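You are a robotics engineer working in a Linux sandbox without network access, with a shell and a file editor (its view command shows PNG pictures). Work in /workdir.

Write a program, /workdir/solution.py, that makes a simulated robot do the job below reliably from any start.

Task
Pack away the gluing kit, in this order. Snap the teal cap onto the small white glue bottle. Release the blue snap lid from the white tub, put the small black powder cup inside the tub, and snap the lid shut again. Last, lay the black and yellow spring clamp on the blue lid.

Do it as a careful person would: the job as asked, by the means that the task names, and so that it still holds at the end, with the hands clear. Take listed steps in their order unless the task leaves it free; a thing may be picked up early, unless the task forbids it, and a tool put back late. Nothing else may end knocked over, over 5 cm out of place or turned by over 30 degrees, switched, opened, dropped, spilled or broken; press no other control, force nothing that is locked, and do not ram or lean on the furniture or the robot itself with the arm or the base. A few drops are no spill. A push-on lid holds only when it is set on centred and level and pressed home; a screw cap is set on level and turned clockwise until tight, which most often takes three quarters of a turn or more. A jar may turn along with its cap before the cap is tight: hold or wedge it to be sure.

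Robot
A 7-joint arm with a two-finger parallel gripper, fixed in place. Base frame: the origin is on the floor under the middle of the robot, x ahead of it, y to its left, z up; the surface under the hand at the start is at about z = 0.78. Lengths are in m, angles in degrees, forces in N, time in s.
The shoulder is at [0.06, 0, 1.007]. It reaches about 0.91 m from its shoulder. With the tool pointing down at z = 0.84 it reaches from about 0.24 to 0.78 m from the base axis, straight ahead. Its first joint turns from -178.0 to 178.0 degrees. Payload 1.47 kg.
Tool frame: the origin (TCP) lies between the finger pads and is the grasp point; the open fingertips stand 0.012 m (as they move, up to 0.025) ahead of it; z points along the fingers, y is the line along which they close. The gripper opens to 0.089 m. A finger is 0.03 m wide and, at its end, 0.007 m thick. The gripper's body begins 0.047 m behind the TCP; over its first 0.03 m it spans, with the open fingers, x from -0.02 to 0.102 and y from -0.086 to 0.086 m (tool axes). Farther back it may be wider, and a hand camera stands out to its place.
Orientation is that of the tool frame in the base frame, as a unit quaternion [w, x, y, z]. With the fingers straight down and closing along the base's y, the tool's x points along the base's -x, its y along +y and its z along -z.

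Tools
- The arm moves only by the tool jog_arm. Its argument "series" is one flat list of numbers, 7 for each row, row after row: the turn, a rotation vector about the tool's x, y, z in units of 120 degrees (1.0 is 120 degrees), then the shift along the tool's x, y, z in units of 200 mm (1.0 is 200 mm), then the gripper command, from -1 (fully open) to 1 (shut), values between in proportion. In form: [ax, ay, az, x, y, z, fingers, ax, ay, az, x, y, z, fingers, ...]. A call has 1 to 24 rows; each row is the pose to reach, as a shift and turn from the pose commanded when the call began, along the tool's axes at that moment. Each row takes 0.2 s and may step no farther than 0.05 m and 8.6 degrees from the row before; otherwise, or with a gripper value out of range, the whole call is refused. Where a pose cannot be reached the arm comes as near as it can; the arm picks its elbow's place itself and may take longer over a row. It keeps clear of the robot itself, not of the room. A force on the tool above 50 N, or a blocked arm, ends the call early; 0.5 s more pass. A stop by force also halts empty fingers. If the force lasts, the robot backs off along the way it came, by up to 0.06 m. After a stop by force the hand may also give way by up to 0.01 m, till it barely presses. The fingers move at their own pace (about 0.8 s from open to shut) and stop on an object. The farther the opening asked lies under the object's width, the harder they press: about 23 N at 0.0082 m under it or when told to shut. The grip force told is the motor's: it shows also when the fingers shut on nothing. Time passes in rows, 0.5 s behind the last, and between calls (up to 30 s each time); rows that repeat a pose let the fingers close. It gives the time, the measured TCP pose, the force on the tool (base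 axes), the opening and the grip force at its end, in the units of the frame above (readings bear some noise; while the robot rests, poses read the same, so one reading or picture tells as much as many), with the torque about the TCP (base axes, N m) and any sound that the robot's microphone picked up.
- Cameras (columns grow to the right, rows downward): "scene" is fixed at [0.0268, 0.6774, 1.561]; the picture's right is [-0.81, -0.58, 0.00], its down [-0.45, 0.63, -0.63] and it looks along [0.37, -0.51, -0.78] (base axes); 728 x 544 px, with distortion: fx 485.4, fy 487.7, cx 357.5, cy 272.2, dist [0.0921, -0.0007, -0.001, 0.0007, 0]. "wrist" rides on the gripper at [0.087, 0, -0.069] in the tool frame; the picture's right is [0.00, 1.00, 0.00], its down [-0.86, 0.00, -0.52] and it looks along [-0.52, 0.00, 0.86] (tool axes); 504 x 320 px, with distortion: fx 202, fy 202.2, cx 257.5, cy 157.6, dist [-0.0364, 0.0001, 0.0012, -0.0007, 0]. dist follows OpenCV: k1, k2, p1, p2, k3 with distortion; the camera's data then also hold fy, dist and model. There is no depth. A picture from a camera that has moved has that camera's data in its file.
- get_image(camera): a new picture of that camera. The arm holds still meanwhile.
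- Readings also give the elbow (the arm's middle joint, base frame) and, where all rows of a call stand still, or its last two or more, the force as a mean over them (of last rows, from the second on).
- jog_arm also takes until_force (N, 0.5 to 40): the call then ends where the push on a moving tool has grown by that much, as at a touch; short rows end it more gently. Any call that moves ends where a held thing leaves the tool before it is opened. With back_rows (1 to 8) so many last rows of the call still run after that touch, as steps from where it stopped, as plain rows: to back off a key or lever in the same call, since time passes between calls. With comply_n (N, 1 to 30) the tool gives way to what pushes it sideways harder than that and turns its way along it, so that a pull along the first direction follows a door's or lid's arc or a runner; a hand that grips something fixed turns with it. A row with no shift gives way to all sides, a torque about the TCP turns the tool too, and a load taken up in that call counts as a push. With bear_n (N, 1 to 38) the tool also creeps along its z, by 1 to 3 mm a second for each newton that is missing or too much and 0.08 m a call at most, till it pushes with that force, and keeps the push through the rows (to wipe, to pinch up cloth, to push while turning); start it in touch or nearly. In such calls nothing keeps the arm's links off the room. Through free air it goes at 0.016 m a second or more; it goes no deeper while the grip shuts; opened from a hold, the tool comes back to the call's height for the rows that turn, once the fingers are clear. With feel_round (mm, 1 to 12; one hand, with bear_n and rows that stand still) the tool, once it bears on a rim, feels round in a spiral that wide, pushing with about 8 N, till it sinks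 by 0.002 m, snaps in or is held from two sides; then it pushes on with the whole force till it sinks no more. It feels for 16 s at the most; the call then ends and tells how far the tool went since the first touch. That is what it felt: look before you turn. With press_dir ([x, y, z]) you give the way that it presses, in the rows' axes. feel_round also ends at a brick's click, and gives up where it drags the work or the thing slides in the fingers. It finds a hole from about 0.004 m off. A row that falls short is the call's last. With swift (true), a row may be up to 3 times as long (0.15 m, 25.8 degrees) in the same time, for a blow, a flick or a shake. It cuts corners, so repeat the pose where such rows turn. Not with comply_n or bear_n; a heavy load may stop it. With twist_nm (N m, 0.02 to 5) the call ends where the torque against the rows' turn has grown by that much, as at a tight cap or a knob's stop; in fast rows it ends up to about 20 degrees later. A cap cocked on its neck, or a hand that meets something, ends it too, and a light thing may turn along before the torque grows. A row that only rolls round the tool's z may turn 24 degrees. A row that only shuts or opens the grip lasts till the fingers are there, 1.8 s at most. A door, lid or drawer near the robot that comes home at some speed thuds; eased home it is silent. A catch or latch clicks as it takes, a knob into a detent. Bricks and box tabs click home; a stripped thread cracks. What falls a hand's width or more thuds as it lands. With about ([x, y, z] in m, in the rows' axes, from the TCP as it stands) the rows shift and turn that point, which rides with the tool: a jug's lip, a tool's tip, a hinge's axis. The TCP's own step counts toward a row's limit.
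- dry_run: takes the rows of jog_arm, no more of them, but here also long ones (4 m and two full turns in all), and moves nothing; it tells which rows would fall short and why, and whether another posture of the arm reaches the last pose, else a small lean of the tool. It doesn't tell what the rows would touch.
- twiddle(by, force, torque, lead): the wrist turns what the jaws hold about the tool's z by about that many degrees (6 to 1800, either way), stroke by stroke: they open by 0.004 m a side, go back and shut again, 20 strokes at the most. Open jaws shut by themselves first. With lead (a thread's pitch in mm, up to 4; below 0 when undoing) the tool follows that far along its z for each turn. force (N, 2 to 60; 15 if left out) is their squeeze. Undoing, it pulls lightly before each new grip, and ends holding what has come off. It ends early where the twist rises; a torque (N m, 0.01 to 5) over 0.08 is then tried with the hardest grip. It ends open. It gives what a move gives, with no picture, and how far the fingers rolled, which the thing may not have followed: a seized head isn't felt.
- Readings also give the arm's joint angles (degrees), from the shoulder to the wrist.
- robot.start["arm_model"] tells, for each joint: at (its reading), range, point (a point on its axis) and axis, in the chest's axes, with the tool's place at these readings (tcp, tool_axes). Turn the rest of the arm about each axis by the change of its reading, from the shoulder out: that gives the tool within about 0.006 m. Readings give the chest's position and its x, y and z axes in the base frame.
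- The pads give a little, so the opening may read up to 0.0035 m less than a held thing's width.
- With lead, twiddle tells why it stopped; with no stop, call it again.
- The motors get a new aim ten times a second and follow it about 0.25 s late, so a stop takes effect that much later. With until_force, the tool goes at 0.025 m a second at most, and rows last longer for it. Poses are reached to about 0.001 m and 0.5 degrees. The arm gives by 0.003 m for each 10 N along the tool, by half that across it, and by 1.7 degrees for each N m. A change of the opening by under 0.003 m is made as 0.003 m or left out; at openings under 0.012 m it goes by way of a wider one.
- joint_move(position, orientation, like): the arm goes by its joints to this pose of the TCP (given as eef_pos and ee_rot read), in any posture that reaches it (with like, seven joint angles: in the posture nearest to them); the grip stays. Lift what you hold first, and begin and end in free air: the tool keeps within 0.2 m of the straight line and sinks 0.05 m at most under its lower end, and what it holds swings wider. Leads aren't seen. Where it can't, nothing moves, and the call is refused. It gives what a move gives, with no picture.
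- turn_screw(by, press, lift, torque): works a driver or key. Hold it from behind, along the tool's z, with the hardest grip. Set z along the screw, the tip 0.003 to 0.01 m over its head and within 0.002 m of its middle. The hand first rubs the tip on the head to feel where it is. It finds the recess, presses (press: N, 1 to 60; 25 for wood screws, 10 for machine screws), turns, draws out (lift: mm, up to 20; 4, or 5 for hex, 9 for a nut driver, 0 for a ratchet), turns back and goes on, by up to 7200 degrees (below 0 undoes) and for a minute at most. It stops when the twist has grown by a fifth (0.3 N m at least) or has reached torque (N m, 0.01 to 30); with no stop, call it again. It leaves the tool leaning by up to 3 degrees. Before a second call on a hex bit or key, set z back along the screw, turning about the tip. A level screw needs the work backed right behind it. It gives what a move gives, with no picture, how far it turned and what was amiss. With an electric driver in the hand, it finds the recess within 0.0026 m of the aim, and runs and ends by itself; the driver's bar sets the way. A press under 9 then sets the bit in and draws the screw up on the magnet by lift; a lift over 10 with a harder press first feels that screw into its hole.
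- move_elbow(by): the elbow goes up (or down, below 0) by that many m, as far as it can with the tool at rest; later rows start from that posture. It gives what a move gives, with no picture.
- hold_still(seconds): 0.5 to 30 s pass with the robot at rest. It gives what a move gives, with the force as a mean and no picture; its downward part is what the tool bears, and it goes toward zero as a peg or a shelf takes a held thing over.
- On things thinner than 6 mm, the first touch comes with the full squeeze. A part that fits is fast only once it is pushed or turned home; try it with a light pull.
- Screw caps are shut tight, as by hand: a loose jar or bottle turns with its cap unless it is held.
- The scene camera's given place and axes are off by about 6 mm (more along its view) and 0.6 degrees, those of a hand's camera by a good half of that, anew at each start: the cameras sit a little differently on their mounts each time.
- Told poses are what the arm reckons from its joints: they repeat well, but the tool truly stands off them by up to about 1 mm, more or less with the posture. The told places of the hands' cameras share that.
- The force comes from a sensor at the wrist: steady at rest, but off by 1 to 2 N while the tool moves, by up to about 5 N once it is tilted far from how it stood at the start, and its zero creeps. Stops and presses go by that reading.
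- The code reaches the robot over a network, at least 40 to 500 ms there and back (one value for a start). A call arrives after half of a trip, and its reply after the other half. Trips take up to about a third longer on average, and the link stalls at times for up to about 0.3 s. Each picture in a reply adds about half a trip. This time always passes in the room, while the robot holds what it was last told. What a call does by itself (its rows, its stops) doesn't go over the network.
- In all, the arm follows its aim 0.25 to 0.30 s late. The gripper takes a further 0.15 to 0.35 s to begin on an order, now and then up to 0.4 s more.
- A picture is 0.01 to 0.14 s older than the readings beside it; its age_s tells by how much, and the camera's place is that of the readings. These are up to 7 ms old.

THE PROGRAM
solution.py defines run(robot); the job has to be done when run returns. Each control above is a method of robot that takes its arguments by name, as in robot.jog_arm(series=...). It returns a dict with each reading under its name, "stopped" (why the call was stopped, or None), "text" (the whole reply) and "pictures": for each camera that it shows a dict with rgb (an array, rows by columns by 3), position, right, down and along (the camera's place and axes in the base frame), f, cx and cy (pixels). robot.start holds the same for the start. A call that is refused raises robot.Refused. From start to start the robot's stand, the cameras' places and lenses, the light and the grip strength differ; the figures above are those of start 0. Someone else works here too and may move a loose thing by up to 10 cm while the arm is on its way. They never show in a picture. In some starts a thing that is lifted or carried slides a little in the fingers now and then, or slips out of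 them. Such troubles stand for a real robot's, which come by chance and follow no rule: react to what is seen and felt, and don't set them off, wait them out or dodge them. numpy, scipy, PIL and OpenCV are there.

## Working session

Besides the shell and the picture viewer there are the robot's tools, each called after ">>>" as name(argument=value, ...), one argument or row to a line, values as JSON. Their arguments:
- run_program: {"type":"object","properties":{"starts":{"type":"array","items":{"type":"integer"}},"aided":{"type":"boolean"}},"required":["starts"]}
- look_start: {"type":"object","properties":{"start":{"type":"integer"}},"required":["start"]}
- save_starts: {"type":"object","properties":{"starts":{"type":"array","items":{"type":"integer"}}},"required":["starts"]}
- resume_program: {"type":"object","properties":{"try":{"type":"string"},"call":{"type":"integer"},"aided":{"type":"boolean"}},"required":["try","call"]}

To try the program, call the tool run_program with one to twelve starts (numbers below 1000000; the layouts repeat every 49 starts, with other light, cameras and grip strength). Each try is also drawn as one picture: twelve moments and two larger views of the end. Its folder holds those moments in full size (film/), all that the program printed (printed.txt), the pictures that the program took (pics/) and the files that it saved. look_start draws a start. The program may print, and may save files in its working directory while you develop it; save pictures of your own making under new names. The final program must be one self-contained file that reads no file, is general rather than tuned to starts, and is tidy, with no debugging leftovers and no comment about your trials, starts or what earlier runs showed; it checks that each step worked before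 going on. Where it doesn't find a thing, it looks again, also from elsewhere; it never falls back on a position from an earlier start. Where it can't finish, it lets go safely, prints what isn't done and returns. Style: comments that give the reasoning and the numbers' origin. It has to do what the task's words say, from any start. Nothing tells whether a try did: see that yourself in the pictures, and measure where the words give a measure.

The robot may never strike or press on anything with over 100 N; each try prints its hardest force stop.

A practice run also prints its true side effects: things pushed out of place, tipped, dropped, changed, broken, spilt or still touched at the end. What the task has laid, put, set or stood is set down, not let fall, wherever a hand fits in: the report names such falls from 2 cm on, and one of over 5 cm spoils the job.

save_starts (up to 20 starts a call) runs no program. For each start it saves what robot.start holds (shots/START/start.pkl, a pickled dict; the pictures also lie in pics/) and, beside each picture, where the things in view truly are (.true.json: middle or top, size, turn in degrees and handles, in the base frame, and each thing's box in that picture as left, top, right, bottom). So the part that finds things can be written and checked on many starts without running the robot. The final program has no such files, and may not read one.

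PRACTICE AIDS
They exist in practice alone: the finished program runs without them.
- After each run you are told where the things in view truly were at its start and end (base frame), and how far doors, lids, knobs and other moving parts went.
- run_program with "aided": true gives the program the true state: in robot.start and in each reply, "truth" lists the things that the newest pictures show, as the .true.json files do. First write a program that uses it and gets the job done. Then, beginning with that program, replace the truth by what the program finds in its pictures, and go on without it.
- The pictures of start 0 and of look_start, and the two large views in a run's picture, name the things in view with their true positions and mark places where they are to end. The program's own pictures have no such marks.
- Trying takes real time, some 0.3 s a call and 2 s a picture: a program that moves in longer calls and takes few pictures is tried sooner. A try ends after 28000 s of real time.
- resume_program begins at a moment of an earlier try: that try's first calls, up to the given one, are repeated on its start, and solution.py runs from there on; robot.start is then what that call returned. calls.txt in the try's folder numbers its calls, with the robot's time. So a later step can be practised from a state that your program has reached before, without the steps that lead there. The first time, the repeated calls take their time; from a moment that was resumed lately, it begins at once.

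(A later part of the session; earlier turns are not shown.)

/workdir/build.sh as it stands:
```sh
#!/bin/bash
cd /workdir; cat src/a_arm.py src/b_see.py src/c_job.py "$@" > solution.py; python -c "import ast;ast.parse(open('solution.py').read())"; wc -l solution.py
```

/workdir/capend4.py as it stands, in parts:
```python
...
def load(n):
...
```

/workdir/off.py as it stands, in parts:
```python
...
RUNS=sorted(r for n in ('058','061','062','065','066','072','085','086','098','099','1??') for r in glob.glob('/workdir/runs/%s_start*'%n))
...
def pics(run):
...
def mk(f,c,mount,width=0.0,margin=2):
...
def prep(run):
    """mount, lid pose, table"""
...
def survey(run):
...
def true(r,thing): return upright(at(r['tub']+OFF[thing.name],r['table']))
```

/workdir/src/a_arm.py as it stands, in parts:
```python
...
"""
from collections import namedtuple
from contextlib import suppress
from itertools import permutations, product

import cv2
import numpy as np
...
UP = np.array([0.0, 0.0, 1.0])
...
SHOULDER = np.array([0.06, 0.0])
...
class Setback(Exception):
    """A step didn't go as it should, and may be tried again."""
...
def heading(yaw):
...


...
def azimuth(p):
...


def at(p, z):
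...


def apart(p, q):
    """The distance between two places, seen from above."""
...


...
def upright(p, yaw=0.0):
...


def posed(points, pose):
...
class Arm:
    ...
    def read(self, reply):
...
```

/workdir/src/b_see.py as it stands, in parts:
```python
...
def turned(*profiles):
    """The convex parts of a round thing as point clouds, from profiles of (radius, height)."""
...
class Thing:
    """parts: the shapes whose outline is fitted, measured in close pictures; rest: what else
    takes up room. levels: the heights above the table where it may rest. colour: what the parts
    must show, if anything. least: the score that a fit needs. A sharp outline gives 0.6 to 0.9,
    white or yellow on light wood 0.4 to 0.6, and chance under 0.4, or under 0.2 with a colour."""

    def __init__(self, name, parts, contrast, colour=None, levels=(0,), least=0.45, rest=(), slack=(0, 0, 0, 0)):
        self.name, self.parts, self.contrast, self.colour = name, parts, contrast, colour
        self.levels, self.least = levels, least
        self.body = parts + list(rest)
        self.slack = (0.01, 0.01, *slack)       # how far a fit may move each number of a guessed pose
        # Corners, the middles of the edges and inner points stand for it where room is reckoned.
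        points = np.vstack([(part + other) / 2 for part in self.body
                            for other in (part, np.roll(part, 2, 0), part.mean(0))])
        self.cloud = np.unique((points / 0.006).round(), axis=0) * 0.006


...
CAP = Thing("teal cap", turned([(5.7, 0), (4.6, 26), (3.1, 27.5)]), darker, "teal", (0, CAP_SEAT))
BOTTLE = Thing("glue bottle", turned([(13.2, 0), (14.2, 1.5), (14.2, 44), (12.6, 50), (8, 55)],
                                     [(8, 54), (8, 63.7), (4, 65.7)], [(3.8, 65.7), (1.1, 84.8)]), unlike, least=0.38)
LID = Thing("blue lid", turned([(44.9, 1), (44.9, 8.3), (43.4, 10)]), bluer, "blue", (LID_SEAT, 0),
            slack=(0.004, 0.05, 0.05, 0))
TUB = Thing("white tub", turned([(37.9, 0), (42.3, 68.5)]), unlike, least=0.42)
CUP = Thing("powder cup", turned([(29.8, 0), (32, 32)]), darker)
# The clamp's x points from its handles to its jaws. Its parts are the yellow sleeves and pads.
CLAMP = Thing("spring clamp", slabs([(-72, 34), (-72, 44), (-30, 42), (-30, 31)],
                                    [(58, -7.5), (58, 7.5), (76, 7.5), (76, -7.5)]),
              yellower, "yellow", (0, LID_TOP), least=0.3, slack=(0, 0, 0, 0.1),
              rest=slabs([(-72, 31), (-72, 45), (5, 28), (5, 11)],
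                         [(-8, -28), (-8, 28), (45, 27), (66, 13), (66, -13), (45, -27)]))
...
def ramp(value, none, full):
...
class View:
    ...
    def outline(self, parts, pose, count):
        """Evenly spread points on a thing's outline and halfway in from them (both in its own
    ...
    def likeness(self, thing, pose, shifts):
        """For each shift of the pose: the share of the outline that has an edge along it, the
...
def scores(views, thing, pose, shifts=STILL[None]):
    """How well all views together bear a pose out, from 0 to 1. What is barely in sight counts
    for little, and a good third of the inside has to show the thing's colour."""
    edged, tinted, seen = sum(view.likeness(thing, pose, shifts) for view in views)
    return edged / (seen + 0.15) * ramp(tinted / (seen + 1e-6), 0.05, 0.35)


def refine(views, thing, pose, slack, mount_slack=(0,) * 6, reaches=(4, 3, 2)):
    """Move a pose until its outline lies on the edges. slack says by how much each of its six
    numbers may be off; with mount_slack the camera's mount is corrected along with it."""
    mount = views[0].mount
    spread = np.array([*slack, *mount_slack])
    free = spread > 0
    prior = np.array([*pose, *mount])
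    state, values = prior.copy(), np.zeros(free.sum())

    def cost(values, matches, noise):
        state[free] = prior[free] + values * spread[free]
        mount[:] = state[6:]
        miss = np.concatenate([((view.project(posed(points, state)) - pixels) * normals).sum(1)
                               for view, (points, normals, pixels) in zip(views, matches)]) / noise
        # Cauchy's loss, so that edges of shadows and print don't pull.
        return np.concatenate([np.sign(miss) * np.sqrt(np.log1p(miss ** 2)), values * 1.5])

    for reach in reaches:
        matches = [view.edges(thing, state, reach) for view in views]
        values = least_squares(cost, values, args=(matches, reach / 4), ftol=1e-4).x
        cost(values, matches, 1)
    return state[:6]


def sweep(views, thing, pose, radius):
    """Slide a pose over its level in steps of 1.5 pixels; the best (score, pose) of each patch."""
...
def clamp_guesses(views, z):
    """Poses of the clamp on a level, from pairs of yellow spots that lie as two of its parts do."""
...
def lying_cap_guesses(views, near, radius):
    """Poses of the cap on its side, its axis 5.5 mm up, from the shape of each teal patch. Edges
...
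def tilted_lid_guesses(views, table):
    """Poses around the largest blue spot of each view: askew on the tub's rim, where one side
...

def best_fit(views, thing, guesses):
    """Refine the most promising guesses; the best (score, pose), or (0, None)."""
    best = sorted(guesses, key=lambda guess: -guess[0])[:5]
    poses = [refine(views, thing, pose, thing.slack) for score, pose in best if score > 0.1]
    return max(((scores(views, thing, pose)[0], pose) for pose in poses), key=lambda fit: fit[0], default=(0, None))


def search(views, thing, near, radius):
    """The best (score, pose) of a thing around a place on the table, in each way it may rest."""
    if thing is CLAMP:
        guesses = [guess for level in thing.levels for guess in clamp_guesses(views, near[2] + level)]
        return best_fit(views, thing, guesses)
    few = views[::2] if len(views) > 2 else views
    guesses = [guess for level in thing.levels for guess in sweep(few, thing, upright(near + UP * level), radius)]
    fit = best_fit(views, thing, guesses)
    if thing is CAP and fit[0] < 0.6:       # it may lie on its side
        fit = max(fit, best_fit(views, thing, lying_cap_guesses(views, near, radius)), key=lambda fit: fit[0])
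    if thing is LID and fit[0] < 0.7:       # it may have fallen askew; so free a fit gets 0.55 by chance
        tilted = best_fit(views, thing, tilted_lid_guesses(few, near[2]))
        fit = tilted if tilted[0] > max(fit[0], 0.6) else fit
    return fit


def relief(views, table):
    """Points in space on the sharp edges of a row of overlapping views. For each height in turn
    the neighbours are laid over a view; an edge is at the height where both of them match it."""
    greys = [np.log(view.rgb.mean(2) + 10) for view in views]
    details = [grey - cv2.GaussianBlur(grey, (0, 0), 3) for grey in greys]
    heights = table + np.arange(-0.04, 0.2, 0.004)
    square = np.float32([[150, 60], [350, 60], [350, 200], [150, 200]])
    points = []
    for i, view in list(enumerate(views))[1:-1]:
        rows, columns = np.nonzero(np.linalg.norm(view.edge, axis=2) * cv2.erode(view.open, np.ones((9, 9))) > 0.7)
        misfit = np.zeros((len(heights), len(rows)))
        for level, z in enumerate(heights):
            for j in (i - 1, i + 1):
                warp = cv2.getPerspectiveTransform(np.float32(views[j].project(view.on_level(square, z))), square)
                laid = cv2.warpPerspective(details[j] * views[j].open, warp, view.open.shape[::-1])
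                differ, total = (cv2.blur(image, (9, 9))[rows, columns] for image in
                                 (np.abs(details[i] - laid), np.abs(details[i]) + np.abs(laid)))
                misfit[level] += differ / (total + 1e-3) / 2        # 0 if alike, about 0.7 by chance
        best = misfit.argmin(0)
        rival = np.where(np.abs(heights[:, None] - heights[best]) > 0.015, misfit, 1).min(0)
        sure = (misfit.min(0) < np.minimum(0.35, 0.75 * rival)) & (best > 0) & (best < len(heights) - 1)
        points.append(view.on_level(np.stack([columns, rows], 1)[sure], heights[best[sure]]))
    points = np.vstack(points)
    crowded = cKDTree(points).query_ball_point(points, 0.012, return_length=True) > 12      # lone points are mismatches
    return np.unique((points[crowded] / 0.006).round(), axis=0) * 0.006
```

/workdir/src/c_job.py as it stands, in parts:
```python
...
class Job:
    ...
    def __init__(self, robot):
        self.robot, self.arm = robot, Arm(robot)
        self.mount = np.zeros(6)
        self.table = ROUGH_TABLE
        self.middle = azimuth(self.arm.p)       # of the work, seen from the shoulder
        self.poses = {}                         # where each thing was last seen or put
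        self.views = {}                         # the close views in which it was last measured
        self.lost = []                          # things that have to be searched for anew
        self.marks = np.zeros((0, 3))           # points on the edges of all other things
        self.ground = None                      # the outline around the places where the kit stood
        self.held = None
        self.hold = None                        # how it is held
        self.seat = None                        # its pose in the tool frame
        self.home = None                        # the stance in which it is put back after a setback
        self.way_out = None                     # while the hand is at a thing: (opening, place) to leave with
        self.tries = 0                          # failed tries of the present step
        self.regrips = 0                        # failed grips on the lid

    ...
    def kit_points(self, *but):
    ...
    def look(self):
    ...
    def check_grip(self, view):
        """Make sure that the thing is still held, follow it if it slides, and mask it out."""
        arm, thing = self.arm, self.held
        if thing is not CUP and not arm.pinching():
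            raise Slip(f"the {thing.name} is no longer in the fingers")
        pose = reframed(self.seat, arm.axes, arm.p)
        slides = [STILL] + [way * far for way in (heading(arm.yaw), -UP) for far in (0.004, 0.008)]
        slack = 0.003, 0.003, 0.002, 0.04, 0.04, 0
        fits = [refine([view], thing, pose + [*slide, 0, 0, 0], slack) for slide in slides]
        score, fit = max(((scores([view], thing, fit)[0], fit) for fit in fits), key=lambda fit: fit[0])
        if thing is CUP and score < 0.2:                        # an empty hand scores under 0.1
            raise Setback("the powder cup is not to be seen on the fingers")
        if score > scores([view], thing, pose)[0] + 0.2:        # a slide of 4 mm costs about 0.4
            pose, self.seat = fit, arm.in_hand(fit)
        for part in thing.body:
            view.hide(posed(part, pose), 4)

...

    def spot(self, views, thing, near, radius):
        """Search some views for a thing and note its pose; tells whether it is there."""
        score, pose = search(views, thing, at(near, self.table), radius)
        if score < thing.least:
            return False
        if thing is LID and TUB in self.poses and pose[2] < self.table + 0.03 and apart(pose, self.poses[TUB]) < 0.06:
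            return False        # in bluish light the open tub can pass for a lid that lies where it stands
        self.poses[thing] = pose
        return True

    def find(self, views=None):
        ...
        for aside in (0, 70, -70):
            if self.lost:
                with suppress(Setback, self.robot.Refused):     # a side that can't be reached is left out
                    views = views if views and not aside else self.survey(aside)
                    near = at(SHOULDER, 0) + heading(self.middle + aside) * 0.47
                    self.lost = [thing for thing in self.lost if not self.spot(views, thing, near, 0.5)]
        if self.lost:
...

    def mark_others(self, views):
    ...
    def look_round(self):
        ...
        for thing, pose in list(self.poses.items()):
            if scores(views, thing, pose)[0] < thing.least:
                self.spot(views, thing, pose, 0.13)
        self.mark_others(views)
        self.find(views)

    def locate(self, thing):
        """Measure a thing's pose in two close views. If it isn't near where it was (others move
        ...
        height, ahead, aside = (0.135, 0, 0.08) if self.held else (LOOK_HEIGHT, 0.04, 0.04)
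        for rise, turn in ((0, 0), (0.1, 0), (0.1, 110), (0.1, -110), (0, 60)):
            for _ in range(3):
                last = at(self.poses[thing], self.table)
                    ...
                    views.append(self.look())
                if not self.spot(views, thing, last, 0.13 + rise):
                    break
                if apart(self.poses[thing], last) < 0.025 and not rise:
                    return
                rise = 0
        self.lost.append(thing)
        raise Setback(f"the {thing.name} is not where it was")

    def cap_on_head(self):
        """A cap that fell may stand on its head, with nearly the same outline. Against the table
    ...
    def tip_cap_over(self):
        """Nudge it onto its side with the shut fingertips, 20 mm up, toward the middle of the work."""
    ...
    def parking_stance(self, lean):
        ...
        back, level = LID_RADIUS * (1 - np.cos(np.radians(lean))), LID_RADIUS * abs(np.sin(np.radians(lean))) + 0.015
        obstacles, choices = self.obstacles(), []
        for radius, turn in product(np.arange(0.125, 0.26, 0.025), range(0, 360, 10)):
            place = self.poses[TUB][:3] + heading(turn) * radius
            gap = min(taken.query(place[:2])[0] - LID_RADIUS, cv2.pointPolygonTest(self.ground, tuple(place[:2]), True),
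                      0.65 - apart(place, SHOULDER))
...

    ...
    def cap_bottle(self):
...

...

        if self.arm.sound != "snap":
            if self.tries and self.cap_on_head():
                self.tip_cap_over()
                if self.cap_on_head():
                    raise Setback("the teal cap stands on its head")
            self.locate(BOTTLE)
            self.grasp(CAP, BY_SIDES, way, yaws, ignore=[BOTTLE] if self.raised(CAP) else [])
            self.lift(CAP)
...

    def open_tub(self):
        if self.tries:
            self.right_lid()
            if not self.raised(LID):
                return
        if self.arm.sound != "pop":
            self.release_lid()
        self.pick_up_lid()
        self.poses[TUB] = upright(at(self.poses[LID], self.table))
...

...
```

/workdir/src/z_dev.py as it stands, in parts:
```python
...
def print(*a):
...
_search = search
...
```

```bash
cd /workdir && cat > t33.py <<'E'
import glob,re,json,numpy as np
np.set_printoptions(precision=2,suppress=True,linewidth=200)
D={}
for lg in sorted(glob.glob('/workdir/runs/*/log.txt')):
    run=lg.split('/')[-2]
    if int(run[:3])<58: continue
    try: V=json.load(open(lg[:-7]+'views.json'))
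    except Exception: continue
    for l in open(lg):
        m=re.search(r'search (.+?) v(\d+) score ([\d.]+) (\[.*?\]|None)(.*)',l)
        if not m or int(m[2])>=len(V): continue
        v=V[int(m[2])]; z=v['p'][2]
        kind='scene' if v['tag']=='scene' else 'far' if abs(v['pitch']+31)<3 or float(m[5].split()[-1][:-1])>1.5 and abs(z-.96)<.004 else 'high' if z>0.99 else 'held' if v['held'] else 'close'
        D.setdefault((m[1],kind),[]).append((float(m[3]),run,m[2],m[4],m[5]))
for k in sorted(D):
    a=sorted(D[k]); s=np.array([x[0] for x in a]); print(k,len(a),np.percentile(s,[0,2,10,50,100]))
    if k[1] in('close','held','high'):
        for x in [x for x in a if x[0]>0.25][:9]: print('     ',x)
E
python t33.py
```

```text
('blue lid', 'close') 678 [0.1  0.71 0.79 0.87 0.89]
      (0.33, '058_start45', '51', '[ 0.218  0.117  0.8    0.321 -0.176  0.   ]', ' err [-117.3 -127.6 -120.2] tilt 140 1.0s')
      (0.33, '058_start45', '63', '[ 0.655 -0.201  0.818  0.736 -0.541  0.   ]', ' err [ -72.7 -109.2  -99.5] tilt 139 1.0s')
      (0.39, '058_start45', '59', '[ 0.803 -0.201  0.812  0.746  0.242  0.   ]', ' err [  91.7 -109.6 -104.2] tilt 140 1.1s')
      (0.4, '058_start51', '61', '[ 0.192  0.173  0.818  0.669 -0.607  0.   ]', ' err [-134.9  -51.7 -103.1] tilt 141 1.1s')
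      (0.4, '058_start51', '69', '[ 0.793 -0.191  0.812  0.721  0.248  0.   ]', ' err [  37.7 -140.  -108.9] tilt 141 1.0s')
      (0.56, '058_start51', '75', '[ 0.46  -0.276  0.817  0.653 -0.612  0.   ]', ' err [ -85.4  -99.4 -104.1] tilt 140 1.0s')
      (0.56, '058_start51', '77', '[ 0.271 -0.389  0.801  0.201 -0.342  0.   ]', ' err [-148.6  -48.6 -120. ] tilt 141 1.1s')
      (0.58, '058_start45', '57', '[ 0.728 -0.016  0.799  0.337  0.169  0.   ]', ' err [  44.7 -170.3 -117.4] tilt 139 1.0s')
      (0.59, '058_start51', '73', '[ 0.618 -0.163  0.817  0.725 -0.511  0.   ]', ' err [-116.   -80.7 -104.2] tilt 140 1.1s')
('blue lid', 'far') 74 [0.22 0.35 0.46 0.82 0.87]
('blue lid', 'held') 17 [0.74 0.75 0.79 0.83 0.85]
      (0.74, '064_start45', '56', '[ 0.502  0.1    0.843 -0.009 -0.002  0.   ]', ' err [ 0.7 -0.4  0.5] tilt 0 0.7s')
      (0.78, '070_start101', '74', '[ 0.399  0.259  0.843 -0.    -0.003  0.   ]', ' err [-0.2  0.4 -0.2] tilt 0 0.7s')
      (0.79, '062_start78', '62', '[0.399 0.192 0.843 0.013 0.002 0.   ]', '  0.7s')
      (0.79, '070_start101', '77', '[ 0.399  0.259  0.843  0.002 -0.01   0.   ]', ' err [-0.3  0.5  0.1] tilt 0 0.7s')
      (0.8, '064_start45', '29', '[0.5   0.099 0.843 0.    0.004 0.   ]', ' err [ 1.  -0.4  0.3] tilt 0 0.8s')
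      (0.8, '064_start45', '35', '[ 0.5    0.099  0.844 -0.007  0.003  0.   ]', ' err [ 1.3 -0.4  0.7] tilt 0 0.7s')
      (0.8, '064_start45', '8', '[ 0.5    0.099  0.843 -0.001 -0.001  0.   ]', ' err [0.1 0.1 0.4] tilt 0 0.8s')
      (0.81, '064_start45', '32', '[ 0.5    0.099  0.843 -0.003  0.003  0.   ]', ' err [ 1.  -0.3  0.3] tilt 0 0.8s')
      (0.83, '063_start45', '21', '[ 0.434  0.221  0.843 -0.008 -0.004  0.   ]', ' err [ 0.9  0.2 -0.2] tilt 0 0.8s')
('blue lid', 'high') 11 [0.   0.03 0.13 0.31 0.86]
      (0.27, '058_start45', '61', '[ 0.806  0.325  0.799 -0.317  0.128  0.   ]', ' err [  87.   297.4 -216.6] tilt 139 1.2s')
      (0.27, '071_start99', '67', '[ 0.583  0.127  0.775  0.045 -0.007  0.   ]', ' err [ 6.3 -4.7 -5.5] tilt 0 1.1s')
      (0.29, '058_start51', '63', '[ 0.115  0.018  0.789  0.113 -0.172  0.   ]', ' err [-152.7 -262.2 -232.4] tilt 141 1.2s')
      (0.31, '058_start51', '71', '[ 0.801  0.321  0.799 -0.41   0.153  0.   ]', ' err [  84.2  255.4 -221.7] tilt 141 1.1s')
      (0.38, '058_start45', '53', '[ 0.127  0.107  0.849  0.175 -0.183  0.   ]', ' err [-148.2 -191.5 -169.8] tilt 140 1.1s')
      (0.48, '071_start99', '51', '[0.576 0.132 0.782 0.01  0.043 0.   ]', ' err [0.4 0.4 2.4] tilt 0 1.2s')
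      (0.49, '058_start45', '55', '[0.611 0.18  0.85  0.057 0.171 0.   ]', ' err [ 193.5 -150.9 -169.8] tilt 140 1.2s')
      (0.5, '058_start51', '65', '[0.612 0.139 0.822 0.503 0.94  0.   ]', ' err [ 198.5 -171.2 -198.7] tilt 141 1.2s')
      (0.86, '071_start99', '69', '[ 0.576  0.134  0.781 -0.026 -0.008  0.   ]', ' err [-0.6  1.7  1.5] tilt 0 0.8s')
('blue lid', 'scene') 61 [0.   0.   0.24 0.78 0.81]
('glue bottle', 'close') 63 [0.49 0.5  0.55 0.72 0.81]
      (0.49, '058_start44', '14', '[0.68  0.101 0.78  0.    0.    0.   ]', ' err [ 0.5  1.6 -0.5] tilt 0 1.3s')
      (0.5, '058_start48', '14', '[0.68  0.098 0.779 0.    0.    0.   ]', ' err [ 1.  -0.9 -0.9] tilt 0 1.3s')
      (0.51, '071_start100', '14', '[0.645 0.064 0.78  0.    0.    0.   ]', ' err [ 2.  -0.3  0.2] tilt 0 1.5s')
      (0.52, '070_start97', '14', '[0.679 0.099 0.78  0.    0.    0.   ]', ' err [-0.3 -0.4  0. ] tilt 0 1.5s')
      (0.53, '070_start103', '14', '[0.716 0.135 0.78  0.    0.    0.   ]', ' err [ 2.1 -0.5  0.1] tilt 0 1.5s')
      (0.53, '070_start99', '21', '[0.681 0.028 0.78  0.    0.    0.   ]', ' err [2.2 0.  0.3] tilt 0 1.4s')
      (0.55, '070_start96', '14', '[0.679 0.099 0.78  0.    0.    0.   ]', ' err [-0.1  0.1  0. ] tilt 0 1.5s')
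      (0.56, '070_start100', '14', '[0.645 0.064 0.781 0.    0.    0.   ]', ' err [ 2.1 -0.1  0.5] tilt 0 1.5s')
      (0.56, '070_start101', '14', '[0.645 0.135 0.78  0.    0.    0.   ]', ' err [1.7 0.2 0.2] tilt 0 1.5s')
('glue bottle', 'far') 37 [0.47 0.48 0.51 0.56 0.61]
('glue bottle', 'held') 13 [0.75 0.75 0.75 0.76 0.8 ]
      (0.75, '087_start7919', '34', '[0.644 0.135 0.78  0.    0.    0.   ]', ' err [0.6 0.7 0.1] tilt 0 0.2s')
      (0.75, '088_start7919', '31', '[0.643 0.134 0.78  0.    0.    0.   ]', '  0.2s')
      (0.75, '095_start7919', '21', '[0.644 0.134 0.78  0.    0.    0.   ]', '  0.2s')
      (0.75, '096_start7919', '16', '[0.643 0.134 0.78  0.    0.    0.   ]', '  0.3s')
      (0.76, '089_start7919', '23', '[0.644 0.135 0.78  0.    0.    0.   ]', '  0.2s')
      (0.76, '093_start7919', '8', '[0.644 0.134 0.78  0.    0.    0.   ]', '  0.2s')
      (0.76, '094_start7919', '19', '[0.643 0.135 0.78  0.    0.    0.   ]', '  0.2s')
      (0.76, '096_start7919', '34', '[0.643 0.134 0.78  0.    0.    0.   ]', '  0.3s')
      (0.77, '093_start7919', '19', '[0.644 0.134 0.78  0.    0.    0.   ]', '  0.2s')
('powder cup', 'close') 106 [0.7  0.72 0.74 0.79 0.87]
      (0.7, '058_start46', '26', '[0.544 0.333 0.78  0.    0.    0.   ]', ' err [0.4 0.1 0. ] tilt 0 0.3s')
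      (0.72, '058_start51', '26', '[0.508 0.298 0.78  0.    0.    0.   ]', ' err [-0.7  0.6  0.1] tilt 0 0.2s')
      (0.72, '062_start83', '43', '[0.543 0.333 0.78  0.    0.    0.   ]', '  0.2s')
      (0.72, '071_start48', '26', '[0.544 0.332 0.779 0.    0.    0.   ]', ' err [ 0.3 -1.  -0.9] tilt 0 0.2s')
      (0.73, '058_start48', '26', '[0.544 0.332 0.779 0.    0.    0.   ]', ' err [ 0.1 -0.8 -0.9] tilt 0 0.2s')
      (0.73, '062_start72', '36', '[0.508 0.369 0.779 0.    0.    0.   ]', '  0.2s')
      (0.73, '070_start103', '64', '[0.58  0.368 0.78  0.    0.    0.   ]', ' err [0.1 0.4 0.1] tilt 0 0.2s')
      (0.74, '061_start48', '112', '[0.544 0.332 0.779 0.    0.    0.   ]', ' err [ 0.3 -1.1 -1.2] tilt 0 0.2s')
      (0.74, '062_start77', '36', '[0.544 0.334 0.78  0.    0.    0.   ]', '  0.2s')
('powder cup', 'far') 22 [0.28 0.29 0.34 0.82 0.85]
('spring clamp', 'close') 177 [0.05 0.16 0.44 0.53 0.72]
      (0.37, '070_start100', '57', '[ 0.402  0.19   0.854  0.     0.    -2.732]', ' err [0.7 0.1 0.5] tilt 3 0.1s')
      (0.37, '087_start7919', '71', '[ 0.399  0.259  0.853  0.     0.    -2.35 ]', ' err [0.2 1.1 0.1] tilt 3 0.2s')
      (0.38, '062_start80', '57', '[ 0.44   0.23   0.853  0.     0.    -2.745]', '  0.1s')
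      (0.38, '088_start7919', '68', '[ 0.399  0.26   0.853  0.     0.    -2.348]', '  0.1s')
      (0.4, '062_start82', '62', '[ 0.4    0.267  0.853  0.     0.    -1.973]', '  0.1s')
      (0.4, '064_start45', '25', '[0.503 0.096 0.853 0.    0.    1.779]', ' err [-41.2 -10.8   0.3] tilt 177 0.2s')
      (0.4, '078_start108', '70', '[ 0.477  0.266  0.853  0.     0.    -2.731]', ' err [1.8 0.5 0.1] tilt 3 0.1s')
      (0.41, '062_start78', '65', '[ 0.409  0.196  0.853  0.     0.    -2.741]', '  0.1s')
      (0.42, '063_start45', '7', '[0.255 0.547 0.78  0.    0.    0.532]', ' err [-0.7 -0.1  0.3] tilt 2 0.1s')
('spring clamp', 'high') 10 [0.   0.   0.02 0.29 0.51]
      (0.48, '064_start45', '15', '[0.502 0.096 0.853 0.    0.    1.786]', ' err [-42.4 -10.7   0.3] tilt 177 0.1s')
      (0.48, '064_start45', '42', '[0.501 0.099 0.853 0.    0.    1.796]', ' err [-42.5 -11.2   0.3] tilt 177 0.1s')
      (0.48, '064_start45', '63', '[0.501 0.102 0.853 0.    0.    1.807]', ' err [-42.3 -10.7   0.3] tilt 178 0.2s')
      (0.5, '064_start45', '50', '[0.501 0.098 0.853 0.    0.    1.793]', ' err [-42.5 -11.5   0.3] tilt 177 0.1s')
      (0.51, '064_start45', '23', '[0.502 0.096 0.853 0.    0.    1.787]', ' err [-42.  -10.9   0.3] tilt 177 0.1s')
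('teal cap', 'close') 104 [0.17 0.61 0.64 0.72 0.8 ]
      (0.58, '070_start96', '18', '[0.607 0.029 0.78  0.    0.    0.   ]', ' err [-0.8  0.1  0. ] tilt 0 5.8s')
      (0.61, '070_start101', '18', '[0.573 0.065 0.78  0.    0.    0.   ]', ' err [-0.5  0.8  0.2] tilt 0 0.7s')
      (0.62, '070_start100', '18', '[ 0.573 -0.007  0.781  0.     0.     0.   ]', ' err [0.3 0.3 0.5] tilt 0 0.6s')
      (0.63, '062_start76', '18', '[0.573 0.064 0.78  0.    0.    0.   ]', '  0.7s')
      (0.63, '062_start82', '18', '[0.573 0.064 0.78  0.    0.    0.   ]', '  0.6s')
      (0.63, '067_start999331', '18', '[ 0.607 -0.043  0.78   0.     0.     0.   ]', ' err [-0.7 -0.7 -0.3] tilt 0 0.6s')
      (0.63, '067_start999331', '23', '[ 0.608 -0.044  0.78   0.     0.     0.   ]', ' err [-1.1  0.1 -0.3] tilt 0 0.7s')
      (0.64, '062_start74', '18', '[ 0.608 -0.042  0.78   0.     0.     0.   ]', '  0.6s')
      (0.64, '070_start101', '23', '[0.643 0.136 0.847 0.    0.    0.   ]', ' err [-0.9  0.6  0.2] tilt 0 0.7s')
('teal cap', 'far') 62 [0.6  0.63 0.73 0.76 0.81]
('teal cap', 'high') 2 [0.19 0.2  0.25 0.47 0.76]
      (0.76, '094_start7919', '7', '[0.61  0.22  0.786 1.215 1.05  0.   ]', '  0.7s')
('white tub', 'close') 120 [0.78 0.8  0.82 0.84 0.9 ]
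      (0.78, '071_start101', '31', '[0.403 0.264 0.78  0.    0.    0.   ]', ' err [0.1 0.  0.4] tilt 0 0.2s')
      (0.79, '070_start101', '34', '[0.403 0.264 0.78  0.    0.    0.   ]', ' err [0.2 0.1 0.2] tilt 0 0.2s')
      (0.8, '070_start96', '34', '[0.437 0.228 0.78  0.    0.    0.   ]', ' err [-0.8 -0.8  0. ] tilt 0 0.2s')
      (0.8, '071_start101', '24', '[0.403 0.264 0.78  0.    0.    0.   ]', ' err [-0.   0.4  0.4] tilt 0 0.2s')
      (0.8, '071_start96', '24', '[0.437 0.228 0.78  0.    0.    0.   ]', ' err [-1.  -0.2  0. ] tilt 0 0.3s')
      (0.81, '061_start45', '48', '[0.439 0.227 0.78  0.    0.    0.   ]', ' err [1.1 0.3 0.3] tilt 0 0.2s')
      (0.81, '061_start45', '55', '[0.439 0.227 0.78  0.    0.    0.   ]', ' err [1.  0.2 0.3] tilt 0 0.2s')
      (0.81, '061_start54', '55', '[0.474 0.264 0.781 0.    0.    0.   ]', ' err [1.  1.1 0.5] tilt 0 0.2s')
      (0.81, '090_start11', '76', '[0.439 0.157 0.78  0.    0.    0.   ]', '  0.2s')
('white tub', 'far') 2 [0.63 0.63 0.64 0.67 0.7 ]
('white tub', 'held') 31 [0.74 0.75 0.75 0.78 0.81]
      (0.74, '058_start44', '49', '[0.437 0.228 0.78  0.    0.    0.   ]', ' err [-0.1  0.  -0.5] tilt 0 0.3s')
      (0.75, '058_start40', '93', '[0.425 0.209 0.781 0.    0.    0.   ]', ' err [ 0.5 -0.4  0.6] tilt 0 0.2s')
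      (0.75, '058_start46', '60', '[0.439 0.228 0.78  0.    0.    0.   ]', ' err [1.1 0.1 0. ] tilt 0 0.3s')
      (0.75, '062_start75', '57', '[0.403 0.192 0.78  0.    0.    0.   ]', '  0.2s')
      (0.75, '071_start47', '78', '[0.438 0.227 0.78  0.    0.    0.   ]', ' err [ 0.5 -0.7  0.3] tilt 0 0.2s')
      (0.76, '061_start53', '57', '[0.437 0.227 0.779 0.    0.    0.   ]', ' err [-0.8 -0.  -0.7] tilt 0 0.2s')
      (0.76, '071_start48', '78', '[0.438 0.228 0.779 0.    0.    0.   ]', ' err [ 0.4 -0.8 -0.9] tilt 0 0.2s')
      (0.77, '058_start48', '116', '[0.449 0.236 0.779 0.    0.    0.   ]', ' err [ 0.3 -1.3 -0.9] tilt 0 0.2s')
      (0.77, '071_start43', '53', '[0.439 0.228 0.78  0.    0.    0.   ]', ' err [-0.4  0.3  0.2] tilt 0 0.2s')
```

```bash
cd /workdir && python - <<'E'
import re
def sub(f,a,b):
    s=open(f).read(); assert s.count(a)==1,(f,a,s.count(a)); open(f,'w').write(s.replace(a,b))
import glob
def anyf(a,b):
    fs=[f for f in ('src/a_arm.py','src/b_see.py','src/c_job.py') if a in open(f).read()]; assert len(fs)==1,(a,fs); sub(fs[0],a,b)
anyf('''    must show, if anything. least: the score that a fit needs. A sharp outline gives 0.6 to 0.9,
    white or yellow on light wood 0.4 to 0.6, and chance under 0.4, or under 0.2 with a colour."""

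    def __init__(self, name, parts, contrast, colour=None, levels=(0,), least=0.45, rest=(), slack=(0, 0, 0, 0)):
        self.name, self.parts, self.contrast, self.colour = name, parts, contrast, colour
        self.levels, self.least = levels, least
''','''    must show, if anything. least: the score that makes a fit worth a close look, and the score
    that it needs there. A sharp outline gives 0.65 to 0.9; white from afar and yellow give 0.4 to
    0.6 on light wood. Other things' edges give up to 0.5 by chance, or 0.3 with the right colour."""

    def __init__(self, name, parts, contrast, colour=None, levels=(0,), least=(0.45, 0.45), rest=(),
                 slack=(0, 0, 0, 0)):
        self.name, self.parts, self.contrast, self.colour, self.levels = name, parts, contrast, colour, levels
        self.likely, self.sure = least
''')
anyf('''                                     [(8, 54), (8, 63.7), (4, 65.7)], [(3.8, 65.7), (1.1, 84.8)]), unlike, least=0.38)
''','''                                     [(8, 54), (8, 63.7), (4, 65.7)], [(3.8, 65.7), (1.1, 84.8)]),
               unlike, least=(0.38, 0.55))
''')
anyf("unlike, least=0.42)","unlike, least=(0.42, 0.55))")
anyf("turned([(29.8, 0), (32, 32)]), darker)","turned([(29.8, 0), (32, 32)]), darker, least=(0.45, 0.55))")
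anyf("least=0.3, slack","least=(0.3, 0.3), slack")
anyf('''    """How well all views together bear a pose out, from 0 to 1. What is barely in sight counts
    for little, and a good third of the inside has to show the thing's colour."""
    edged, tinted, seen = sum(view.likeness(thing, pose, shifts) for view in views)
    return edged / (seen + 0.15) * ramp(tinted / (seen + 1e-6), 0.05, 0.35)
''','''    """How well all views together bear a pose out, from 0 to 1. What is barely in sight, or only
    in a few of many views, fits by chance and counts for little. A good third of the inside has
    to show the thing's colour."""
    edged, tinted, seen = sum(view.likeness(thing, pose, shifts) for view in views)
    return edged / np.maximum(seen + 0.15, (len(views) - 1) / 2) * ramp(tinted / (seen + 1e-6), 0.05, 0.35)
''')
s=open('src/b_see.py').read()
a=s.index('def best_fit('); b=s.index('def relief(')
s=s[:a]+'''def search(views, thing, near, radius, but=()):
    """The best (score, pose) of a thing around a place on the table, in each way it may rest,
    but not within 30 mm of some places; (0, None) if nothing fits."""
    def best_fit(guesses):
        guesses = [(score, pose) for score, pose in guesses if score > 0.1 and all(apart(pose, p) > 0.03 for p in but)]
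        poses = [refine(views, thing, pose, thing.slack) for _, pose in sorted(guesses, key=SCORE)[-5:]]
        return max(((scores(views, thing, pose)[0], pose) for pose in poses), key=SCORE, default=(0, None))

    if thing is CLAMP:
        return best_fit(guess for level in thing.levels for guess in clamp_guesses(views, near[2] + level))
    few = views[::2] if len(views) > 2 else views
    fit = best_fit(guess for level in thing.levels for guess in sweep(few, thing, upright(near + UP * level), radius))
    if thing is CAP and fit[0] < 0.6:       # it may lie on its side
        fit = max(fit, best_fit(lying_cap_guesses(views, near, radius)), key=SCORE)
    if thing is LID and fit[0] < 0.7:       # it may have fallen askew; so free a fit gets 0.55 by chance
        tilted = best_fit(tilted_lid_guesses(few, near[2]))
        fit = tilted if tilted[0] > max(fit[0], 0.6) else fit
    return fit


'''+s[b:]
s=s.replace('key=SCORE','key=itemgetter(0)')
open('src/b_see.py','w').write(s)
anyf("from itertools import permutations, product\n","from itertools import permutations, product\nfrom operator import itemgetter\n")
anyf("for fit in fits), key=lambda fit: fit[0])","for fit in fits), key=itemgetter(0))")
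anyf('''    def spot(self, views, thing, near, radius):
        """Search some views for a thing and note its pose; tells whether it is there."""
        score, pose = search(views, thing, at(near, self.table), radius)
        if score < thing.least:
            return False
''','''    def spot(self, views, thing, near, radius, close=False):
        """Search some views for a thing and note its pose; tells whether it is there. What it
        looks like from afar doesn't overrule a close look."""
        score, pose = search(views, thing, at(near, self.table), radius, () if close else self.ruled_out[thing])
        if score < (thing.sure if close else thing.likely):
            return False
''')
anyf("if scores(views, thing, pose)[0] < thing.least:","if scores(views, thing, pose)[0] < thing.likely:")
anyf('''        self.lost = []                          # things that have to be searched for anew
''','''        self.lost = []                          # things that have to be searched for anew
        self.ruled_out = defaultdict(list)      # where each has been sought in vain since it was last seen
''')
anyf("from collections import namedtuple","from collections import defaultdict, namedtuple")
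anyf('''        for rise, turn in ((0, 0), (0.1, 0), (0.1, 110), (0.1, -110), (0, 60)):
''','''        expected = self.poses[thing]
        for rise, turn in ((0, 0), (0.1, 0), (0.1, 110), (0.1, -110), (0, 60)):
''')
anyf('''                if not self.spot(views, thing, last, 0.13 + rise):
                    break
                if apart(self.poses[thing], last) < 0.025 and not rise:
                    return
                rise = 0
        self.lost.append(thing)
''','''                if not self.spot(views, thing, last, 0.13 + rise, close=not rise):
                    break
                if apart(self.poses[thing], last) < 0.025 and not rise:
                    self.ruled_out[thing].clear()
                    return
                rise = 0
        self.ruled_out[thing].append(expected)
        self.lost.append(thing)
''')
anyf('''        self.mark_others(views)
        self.ground =''','''        self.mark_others(views)
        self.locate(BOTTLE)                     # from afar it is the least sure, and the cap will hide it
        self.ground =''')
anyf('''            if self.tries and self.cap_on_head():
                self.tip_cap_over()
                if self.cap_on_head():
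                    raise Setback("the teal cap stands on its head")
            self.locate(BOTTLE)
''','''            if self.tries:
                if self.cap_on_head():
                    self.tip_cap_over()
                    if self.cap_on_head():
                        raise Setback("the teal cap stands on its head")
                self.locate(BOTTLE)
''')
sub('src/z_dev.py','def search(views, thing, near, radius):\n    t = _time.process_time(); s, p = _search(views, thing, near, radius)','def search(views, thing, near, radius, but=()):\n    t = _time.process_time(); s, p = _search(views, thing, near, radius, but)')
E
./build.sh; awk 'length>120' solution.py; diff solution_098.py solution.py | head -220
cat > t34.py <<'E'
from off import *
from multiprocessing import Pool
def work(run):
    r,views=survey(run)
    near=at(SHOULDER,r['table'])+heading(azimuth(r['lid']))*0.47
    out={}
    for thing in (BOTTLE,CUP,CAP,CLAMP,LID):
        t=true(r,thing); s,p=search(views,thing,near,0.5)
        ok=p is not None and apart(p,t)<(0.03 if thing is CLAMP else 0.012)
        f,q=search(views,thing,near,0.5,[p,t]) if thing in (BOTTLE,CUP) else (0,t)
        out[thing.name]=(ok,s,f,(q[:2]-r['tub']) if q is not None else None)
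    return run,out
if __name__=='__main__':
    res=Pool(2).map(work,RUNS[::-1]); np.set_printoptions(precision=2,suppress=True)
    for n in res[0][1]:
        A=[(o[n],r[-16:]) for r,o in res]
        print(n,'wrong',[(a,r) for a,r in A if not a[0]])
        print('  true',np.percentile([a[1] for a,r in A],[0,2,10,50,100]),'false',np.percentile([a[2] for a,r in A],[50,90,98,100]),'least margin',sorted((round(a[1]-a[2],2),r) for a,r in A)[:4])
E
OMP_NUM_THREADS=1 timeout 570 python t34.py
```

```text
1303 solution.py
11c11
< from collections import namedtuple
---
> from collections import defaultdict, namedtuple
13a14
> from operator import itemgetter
311,316c312,319
<     must show, if anything. least: the score that a fit needs. A sharp outline gives 0.6 to 0.9,
<     white or yellow on light wood 0.4 to 0.6, and chance under 0.4, or under 0.2 with a colour."""
< 
<     def __init__(self, name, parts, contrast, colour=None, levels=(0,), least=0.45, rest=(), slack=(0, 0, 0, 0)):
<         self.name, self.parts, self.contrast, self.colour = name, parts, contrast, colour
<         self.levels, self.least = levels, least
---
>     must show, if anything. least: the score that makes a fit worth a close look, and the score
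>     that it needs there. A sharp outline gives 0.65 to 0.9; white from afar and yellow give 0.4 to
>     0.6 on light wood. Other things' edges give up to 0.5 by chance, or 0.3 with the right colour."""
> 
>     def __init__(self, name, parts, contrast, colour=None, levels=(0,), least=(0.45, 0.45), rest=(),
>                  slack=(0, 0, 0, 0)):
>         self.name, self.parts, self.contrast, self.colour, self.levels = name, parts, contrast, colour, levels
>         self.likely, self.sure = least
334c337,338
<                                      [(8, 54), (8, 63.7), (4, 65.7)], [(3.8, 65.7), (1.1, 84.8)]), unlike, least=0.38)
---
>                                      [(8, 54), (8, 63.7), (4, 65.7)], [(3.8, 65.7), (1.1, 84.8)]),
>                unlike, least=(0.38, 0.55))
337,338c341,342
< TUB = Thing("white tub", turned([(37.9, 0), (42.3, 68.5)]), unlike, least=0.42)
< CUP = Thing("powder cup", turned([(29.8, 0), (32, 32)]), darker)
---
> TUB = Thing("white tub", turned([(37.9, 0), (42.3, 68.5)]), unlike, least=(0.42, 0.55))
> CUP = Thing("powder cup", turned([(29.8, 0), (32, 32)]), darker, least=(0.45, 0.55))
342c346
<               yellower, "yellow", (0, LID_TOP), least=0.3, slack=(0, 0, 0, 0.1),
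---
>               yellower, "yellow", (0, LID_TOP), least=(0.3, 0.3), slack=(0, 0, 0, 0.1),
486,487c490,492
<     """How well all views together bear a pose out, from 0 to 1. What is barely in sight counts
<     for little, and a good third of the inside has to show the thing's colour."""
---
>     """How well all views together bear a pose out, from 0 to 1. What is barely in sight, or only
>     in a few of many views, fits by chance and counts for little. A good third of the inside has
>     to show the thing's colour."""
489c494
<     return edged / (seen + 0.15) * ramp(tinted / (seen + 1e-6), 0.05, 0.35)
---
>     return edged / np.maximum(seen + 0.15, (len(views) - 1) / 2) * ramp(tinted / (seen + 1e-6), 0.05, 0.35)
584,589c589,595
< def best_fit(views, thing, guesses):
<     """Refine the most promising guesses; the best (score, pose), or (0, None)."""
<     best = sorted(guesses, key=lambda guess: -guess[0])[:5]
<     poses = [refine(views, thing, pose, thing.slack) for score, pose in best if score > 0.1]
<     return max(((scores(views, thing, pose)[0], pose) for pose in poses), key=lambda fit: fit[0], default=(0, None))
< 
---
> def search(views, thing, near, radius, but=()):
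>     """The best (score, pose) of a thing around a place on the table, in each way it may rest,
>     but not within 30 mm of some places; (0, None) if nothing fits."""
>     def best_fit(guesses):
>         guesses = [(score, pose) for score, pose in guesses if score > 0.1 and all(apart(pose, p) > 0.03 for p in but)]
>         poses = [refine(views, thing, pose, thing.slack) for _, pose in sorted(guesses, key=itemgetter(0))[-5:]]
>         return max(((scores(views, thing, pose)[0], pose) for pose in poses), key=itemgetter(0), default=(0, None))
591,592d596
< def search(views, thing, near, radius):
<     """The best (score, pose) of a thing around a place on the table, in each way it may rest."""
594,595c598
<         guesses = [guess for level in thing.levels for guess in clamp_guesses(views, near[2] + level)]
<         return best_fit(views, thing, guesses)
---
>         return best_fit(guess for level in thing.levels for guess in clamp_guesses(views, near[2] + level))
597,598c600
<     guesses = [guess for level in thing.levels for guess in sweep(few, thing, upright(near + UP * level), radius)]
<     fit = best_fit(views, thing, guesses)
---
>     fit = best_fit(guess for level in thing.levels for guess in sweep(few, thing, upright(near + UP * level), radius))
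600c602
<         fit = max(fit, best_fit(views, thing, lying_cap_guesses(views, near, radius)), key=lambda fit: fit[0])
---
>         fit = max(fit, best_fit(lying_cap_guesses(views, near, radius)), key=itemgetter(0))
602c604
<         tilted = best_fit(views, thing, tilted_lid_guesses(few, near[2]))
---
>         tilted = best_fit(tilted_lid_guesses(few, near[2]))
661a664
>         self.ruled_out = defaultdict(list)      # where each has been sought in vain since it was last seen
700c703
<         score, fit = max(((scores([view], thing, fit)[0], fit) for fit in fits), key=lambda fit: fit[0])
---
>         score, fit = max(((scores([view], thing, fit)[0], fit) for fit in fits), key=itemgetter(0))
719,722c722,726
<     def spot(self, views, thing, near, radius):
<         """Search some views for a thing and note its pose; tells whether it is there."""
<         score, pose = search(views, thing, at(near, self.table), radius)
<         if score < thing.least:
---
>     def spot(self, views, thing, near, radius, close=False):
>         """Search some views for a thing and note its pose; tells whether it is there. What it
>         looks like from afar doesn't overrule a close look."""
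>         score, pose = search(views, thing, at(near, self.table), radius, () if close else self.ruled_out[thing])
>         if score < (thing.sure if close else thing.likely):
748c752
<             if scores(views, thing, pose)[0] < thing.least:
---
>             if scores(views, thing, pose)[0] < thing.likely:
757a762
>         expected = self.poses[thing]
766c771
<                 if not self.spot(views, thing, last, 0.13 + rise):
---
>                 if not self.spot(views, thing, last, 0.13 + rise, close=not rise):
768a774
>                     self.ruled_out[thing].clear()
770a777
>         self.ruled_out[thing].append(expected)
1157a1165
>         self.locate(BOTTLE)                     # from afar it is the least sure, and the cap will hide it
1171,1172c1179
<             if self.tries and self.cap_on_head():
<                 self.tip_cap_over()
---
>             if self.tries:
1174,1175c1181,1184
<                     raise Setback("the teal cap stands on its head")
<             self.locate(BOTTLE)
---
>                     self.tip_cap_over()
>                     if self.cap_on_head():
>                         raise Setback("the teal cap stands on its head")
>                 self.locate(BOTTLE)
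```

```bash
cd /workdir && python - <<'E'
def sub(f,a,b):
    s=open(f).read(); assert s.count(a)==1,(f,a,s.count(a)); open(f,'w').write(s.replace(a,b))
def anyf(a,b):
    fs=[f for f in ('src/a_arm.py','src/b_see.py','src/c_job.py') if a in open(f).read()]; assert len(fs)==1,(a,fs); sub(fs[0],a,b)
anyf('''        self.locate(BOTTLE)                     # from afar it is the least sure, and the cap will hide it
        self.ground = cv2.convexHull(np.float32(self.kit_points()[:, :2]))
''','''        self.stood = dict(self.poses)
''')
anyf('''            if self.tries:
                if self.cap_on_head():
                    self.tip_cap_over()
                    if self.cap_on_head():
                        raise Setback("the teal cap stands on its head")
                self.locate(BOTTLE)
''','''            if self.tries and self.cap_on_head():
                self.tip_cap_over()
                if self.cap_on_head():
                    raise Setback("the teal cap stands on its head")
            self.locate(BOTTLE)
            self.stood[BOTTLE] = self.poses[BOTTLE]     # from afar, something else may have passed for it
''')
anyf('''        self.ground = None                      # the outline around the places where the kit stood
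''','''        self.stood = {}                         # where each thing stood at first
''')
anyf('''        obstacles, choices = self.obstacles(), []
''','''        ground = cv2.convexHull(np.float32([point[:2] for thing, pose in self.stood.items()
                                            for point in posed(thing.cloud, pose)]))
        obstacles, choices = self.obstacles(), []
''')
anyf("cv2.pointPolygonTest(self.ground, tuple","cv2.pointPolygonTest(ground, tuple")
anyf('''        if self.lost:
            raise Setback(f"the {self.lost[0].name} is nowhere to be seen")
''','''        if self.lost:
            self.ruled_out.clear()                              # with no other place left, those get another look
            raise Setback(f"the {self.lost[0].name} is nowhere to be seen")
''')
E
./build.sh; awk 'length>120' solution.py; sed -i 's/RUNS\[::-1\])/RUNS[::-1][:72])/' t34.py; (OMP_NUM_THREADS=1 python t34.py > /tmp/t34.out 2>&1 &) ; cat > t35.py <<'E'
from off import *
run='/workdir/runs/099_start742617'; r=prep(run); P={f[-13:-10]:(f,c) for f,c in pics(run)}
np.set_printoptions(precision=3,suppress=True)
for a,b,near in (('067','070',(.76,.19)),('072','074',(.75,.24)),('231','233',(.76,.19)),('239','241',(.75,.24)),('226','228',(.63,.1))):
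    v=[mk(*P[k],r['mount']) for k in (a,b)]
    print(a,b,search(v,BOTTLE,np.array([*near,r['table']]),.13))
r,views=survey(run); near=at(SHOULDER,r['table'])+heading(azimuth(r['lid']))*0.47
s,p=search(views,BOTTLE,near,0.5); print(s,p); print(search(views,BOTTLE,near,0.5,[p]))
E
OMP_NUM_THREADS=1 python t35.py
```

```text
1305 solution.py
067 070 (np.float64(0.4458864496216184), array([0.827, 0.265, 0.781, 0.   , 0.   , 0.   ]))
072 074 (np.float64(0.3623320438875454), array([0.82 , 0.278, 0.781, 0.   , 0.   , 0.   ]))
231 233 (np.float64(0.4252552763510837), array([0.782, 0.189, 0.781, 0.   , 0.   , 0.   ]))
239 241 (np.float64(0.5122545299961352), array([0.825, 0.268, 0.781, 0.   , 0.   , 0.   ]))
226 228 (np.float64(0.6108295423279053), array([0.644, 0.063, 0.781, 0.   , 0.   , 0.   ]))
0.5261045693970123 [0.645 0.064 0.781 0.    0.    0.   ]
(np.float64(0.360594996334212), array([0.273, 0.397, 0.781, 0.   , 0.   , 0.   ]))
```

```bash
cd /workdir && pkill -f t34.py; sed -i 's|np.maximum(seen + 0.15, (len(views) - 1) / 2)|np.maximum(seen + 0.15, len(views) // 2)|' src/b_see.py && ./build.sh && OMP_NUM_THREADS=1 python t35.py; OMP_NUM_THREADS=1 python t34.py
```

```text
1305 solution.py
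067 070 (np.float64(0.4318584143849033), array([0.782, 0.189, 0.781, 0.   , 0.   , 0.   ]))
072 074 (np.float64(0.34263904187306204), array([0.774, 0.195, 0.781, 0.   , 0.   , 0.   ]))
231 233 (np.float64(0.4252552763510837), array([0.782, 0.189, 0.781, 0.   , 0.   , 0.   ]))
239 241 (np.float64(0.31800419608074043), array([0.776, 0.197, 0.781, 0.   , 0.   , 0.   ]))
226 228 (np.float64(0.6108295423279053), array([0.644, 0.063, 0.781, 0.   , 0.   , 0.   ]))
0.5261045693970123 [0.645 0.064 0.781 0.    0.    0.   ]
(np.float64(0.360594996334212), array([0.273, 0.397, 0.781, 0.   , 0.   , 0.   ]))
glue bottle wrong []
  true [0.47 0.5  0.52 0.56 0.64] false [0.34 0.4  0.44 0.49] least margin [(np.float64(0.05), '/066_start271828'), (np.float64(0.06), '/066_start123457'), (np.float64(0.09), 'uns/072_start115'), (np.float64(0.1), 's/086_start64007')]
powder cup wrong []
  true [0.8  0.8  0.81 0.84 0.87] false [0.33 0.38 0.42 0.45] least margin [(np.float64(0.38), 'uns/072_start109'), (np.float64(0.39), '/066_start999331'), (np.float64(0.41), '/099_start742617'), (np.float64(0.43), 's/086_start33331')]
teal cap wrong []
  true [0.49 0.67 0.72 0.75 0.82] false [0. 0. 0. 0.] least margin [(np.float64(0.49), '/066_start123457'), (np.float64(0.65), 'uns/099_start145'), (np.float64(0.7), 's/066_start55555'), (np.float64(0.7), 'uns/085_start116')]
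spring clamp wrong []
  true [0.64 0.64 0.66 0.68 0.72] false [0. 0. 0. 0.] least margin [(np.float64(0.64), 's/086_start64007'), (np.float64(0.64), 'uns/072_start108'), (np.float64(0.65), '/066_start654321'), (np.float64(0.65), '/086_start378204')]
blue lid wrong []
  true [0.49 0.53 0.77 0.85 0.87] false [0. 0. 0. 0.] least margin [(np.float64(0.49), '/099_start742617'), (np.float64(0.51), '/086_start378204'), (np.float64(0.58), '/086_start141421'), (np.float64(0.58), 'ns/066_start4471')]
```

```bash
cd /workdir && python - <<'E'
f='src/b_see.py'; s=open(f).read()
a=s.index('    """How well all views together'); b=s.index('def refine(')
s=s[:a]+'''    """How well all views together bear a pose out, from 0 to 1. What is barely in sight counts
    for little. A good third of the inside has to show the thing's colour; with no colour to go
    by, chance fits are kept down by asking that a third of the views show the outline."""
    edged, tinted, seen = sum(view.likeness(thing, pose, shifts) for view in views)
    if thing.colour:
        return edged / (seen + 0.15) * ramp(tinted / (seen + 1e-6), 0.05, 0.35)
    return edged / np.maximum(seen + 0.15, len(views) / 3)


'''+s[b:]
open(f,'w').write(s)
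s=open('t34.py').read()
s=s.replace("for thing in (BOTTLE,CUP,CAP,CLAMP,LID):","for thing in (BOTTLE,CUP,TUB):").replace("if thing in (BOTTLE,CUP) else","if 1 else").replace("[:72]","")
open('t34.py','w').write(s)
E
./build.sh && OMP_NUM_THREADS=1 python t35.py; OMP_NUM_THREADS=1 python t34.py
```

```text
1307 solution.py
067 070 (np.float64(0.4318584143849033), array([0.782, 0.189, 0.781, 0.   , 0.   , 0.   ]))
072 074 (np.float64(0.34820578918481576), array([0.821, 0.271, 0.781, 0.   , 0.   , 0.   ]))
231 233 (np.float64(0.4252552763510837), array([0.782, 0.189, 0.781, 0.   , 0.   , 0.   ]))
239 241 (np.float64(0.38816899286258655), array([0.825, 0.268, 0.781, 0.   , 0.   , 0.   ]))
226 228 (np.float64(0.6108295423279053), array([0.644, 0.063, 0.781, 0.   , 0.   , 0.   ]))
0.5261045693970123 [0.645 0.064 0.781 0.    0.    0.   ]
(np.float64(0.360594996334212), array([0.273, 0.397, 0.781, 0.   , 0.   , 0.   ]))
glue bottle wrong []
  true [0.47 0.49 0.52 0.57 0.64] false [0.35 0.4  0.43 0.49] least margin [(np.float64(0.05), '/066_start271828'), (np.float64(0.06), '/066_start123457'), (np.float64(0.09), 'runs/062_start72'), (np.float64(0.09), 'uns/072_start115')]
powder cup wrong []
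  true [0.79 0.8  0.81 0.84 0.87] false [0.34 0.41 0.43 0.47] least margin [(np.float64(0.36), 'uns/072_start109'), (np.float64(0.36), 'uns/085_start119'), (np.float64(0.37), '/099_start742617'), (np.float64(0.37), 'runs/062_start72')]
white tub wrong []
  true [0.62 0.68 0.74 0.8  0.84] false [0.31 0.36 0.39 0.4 ] least margin [(np.float64(0.26), '/086_start378204'), (np.float64(0.32), '/086_start141421'), (np.float64(0.33), 'runs/061_start51'), (np.float64(0.34), '/066_start271828')]
```

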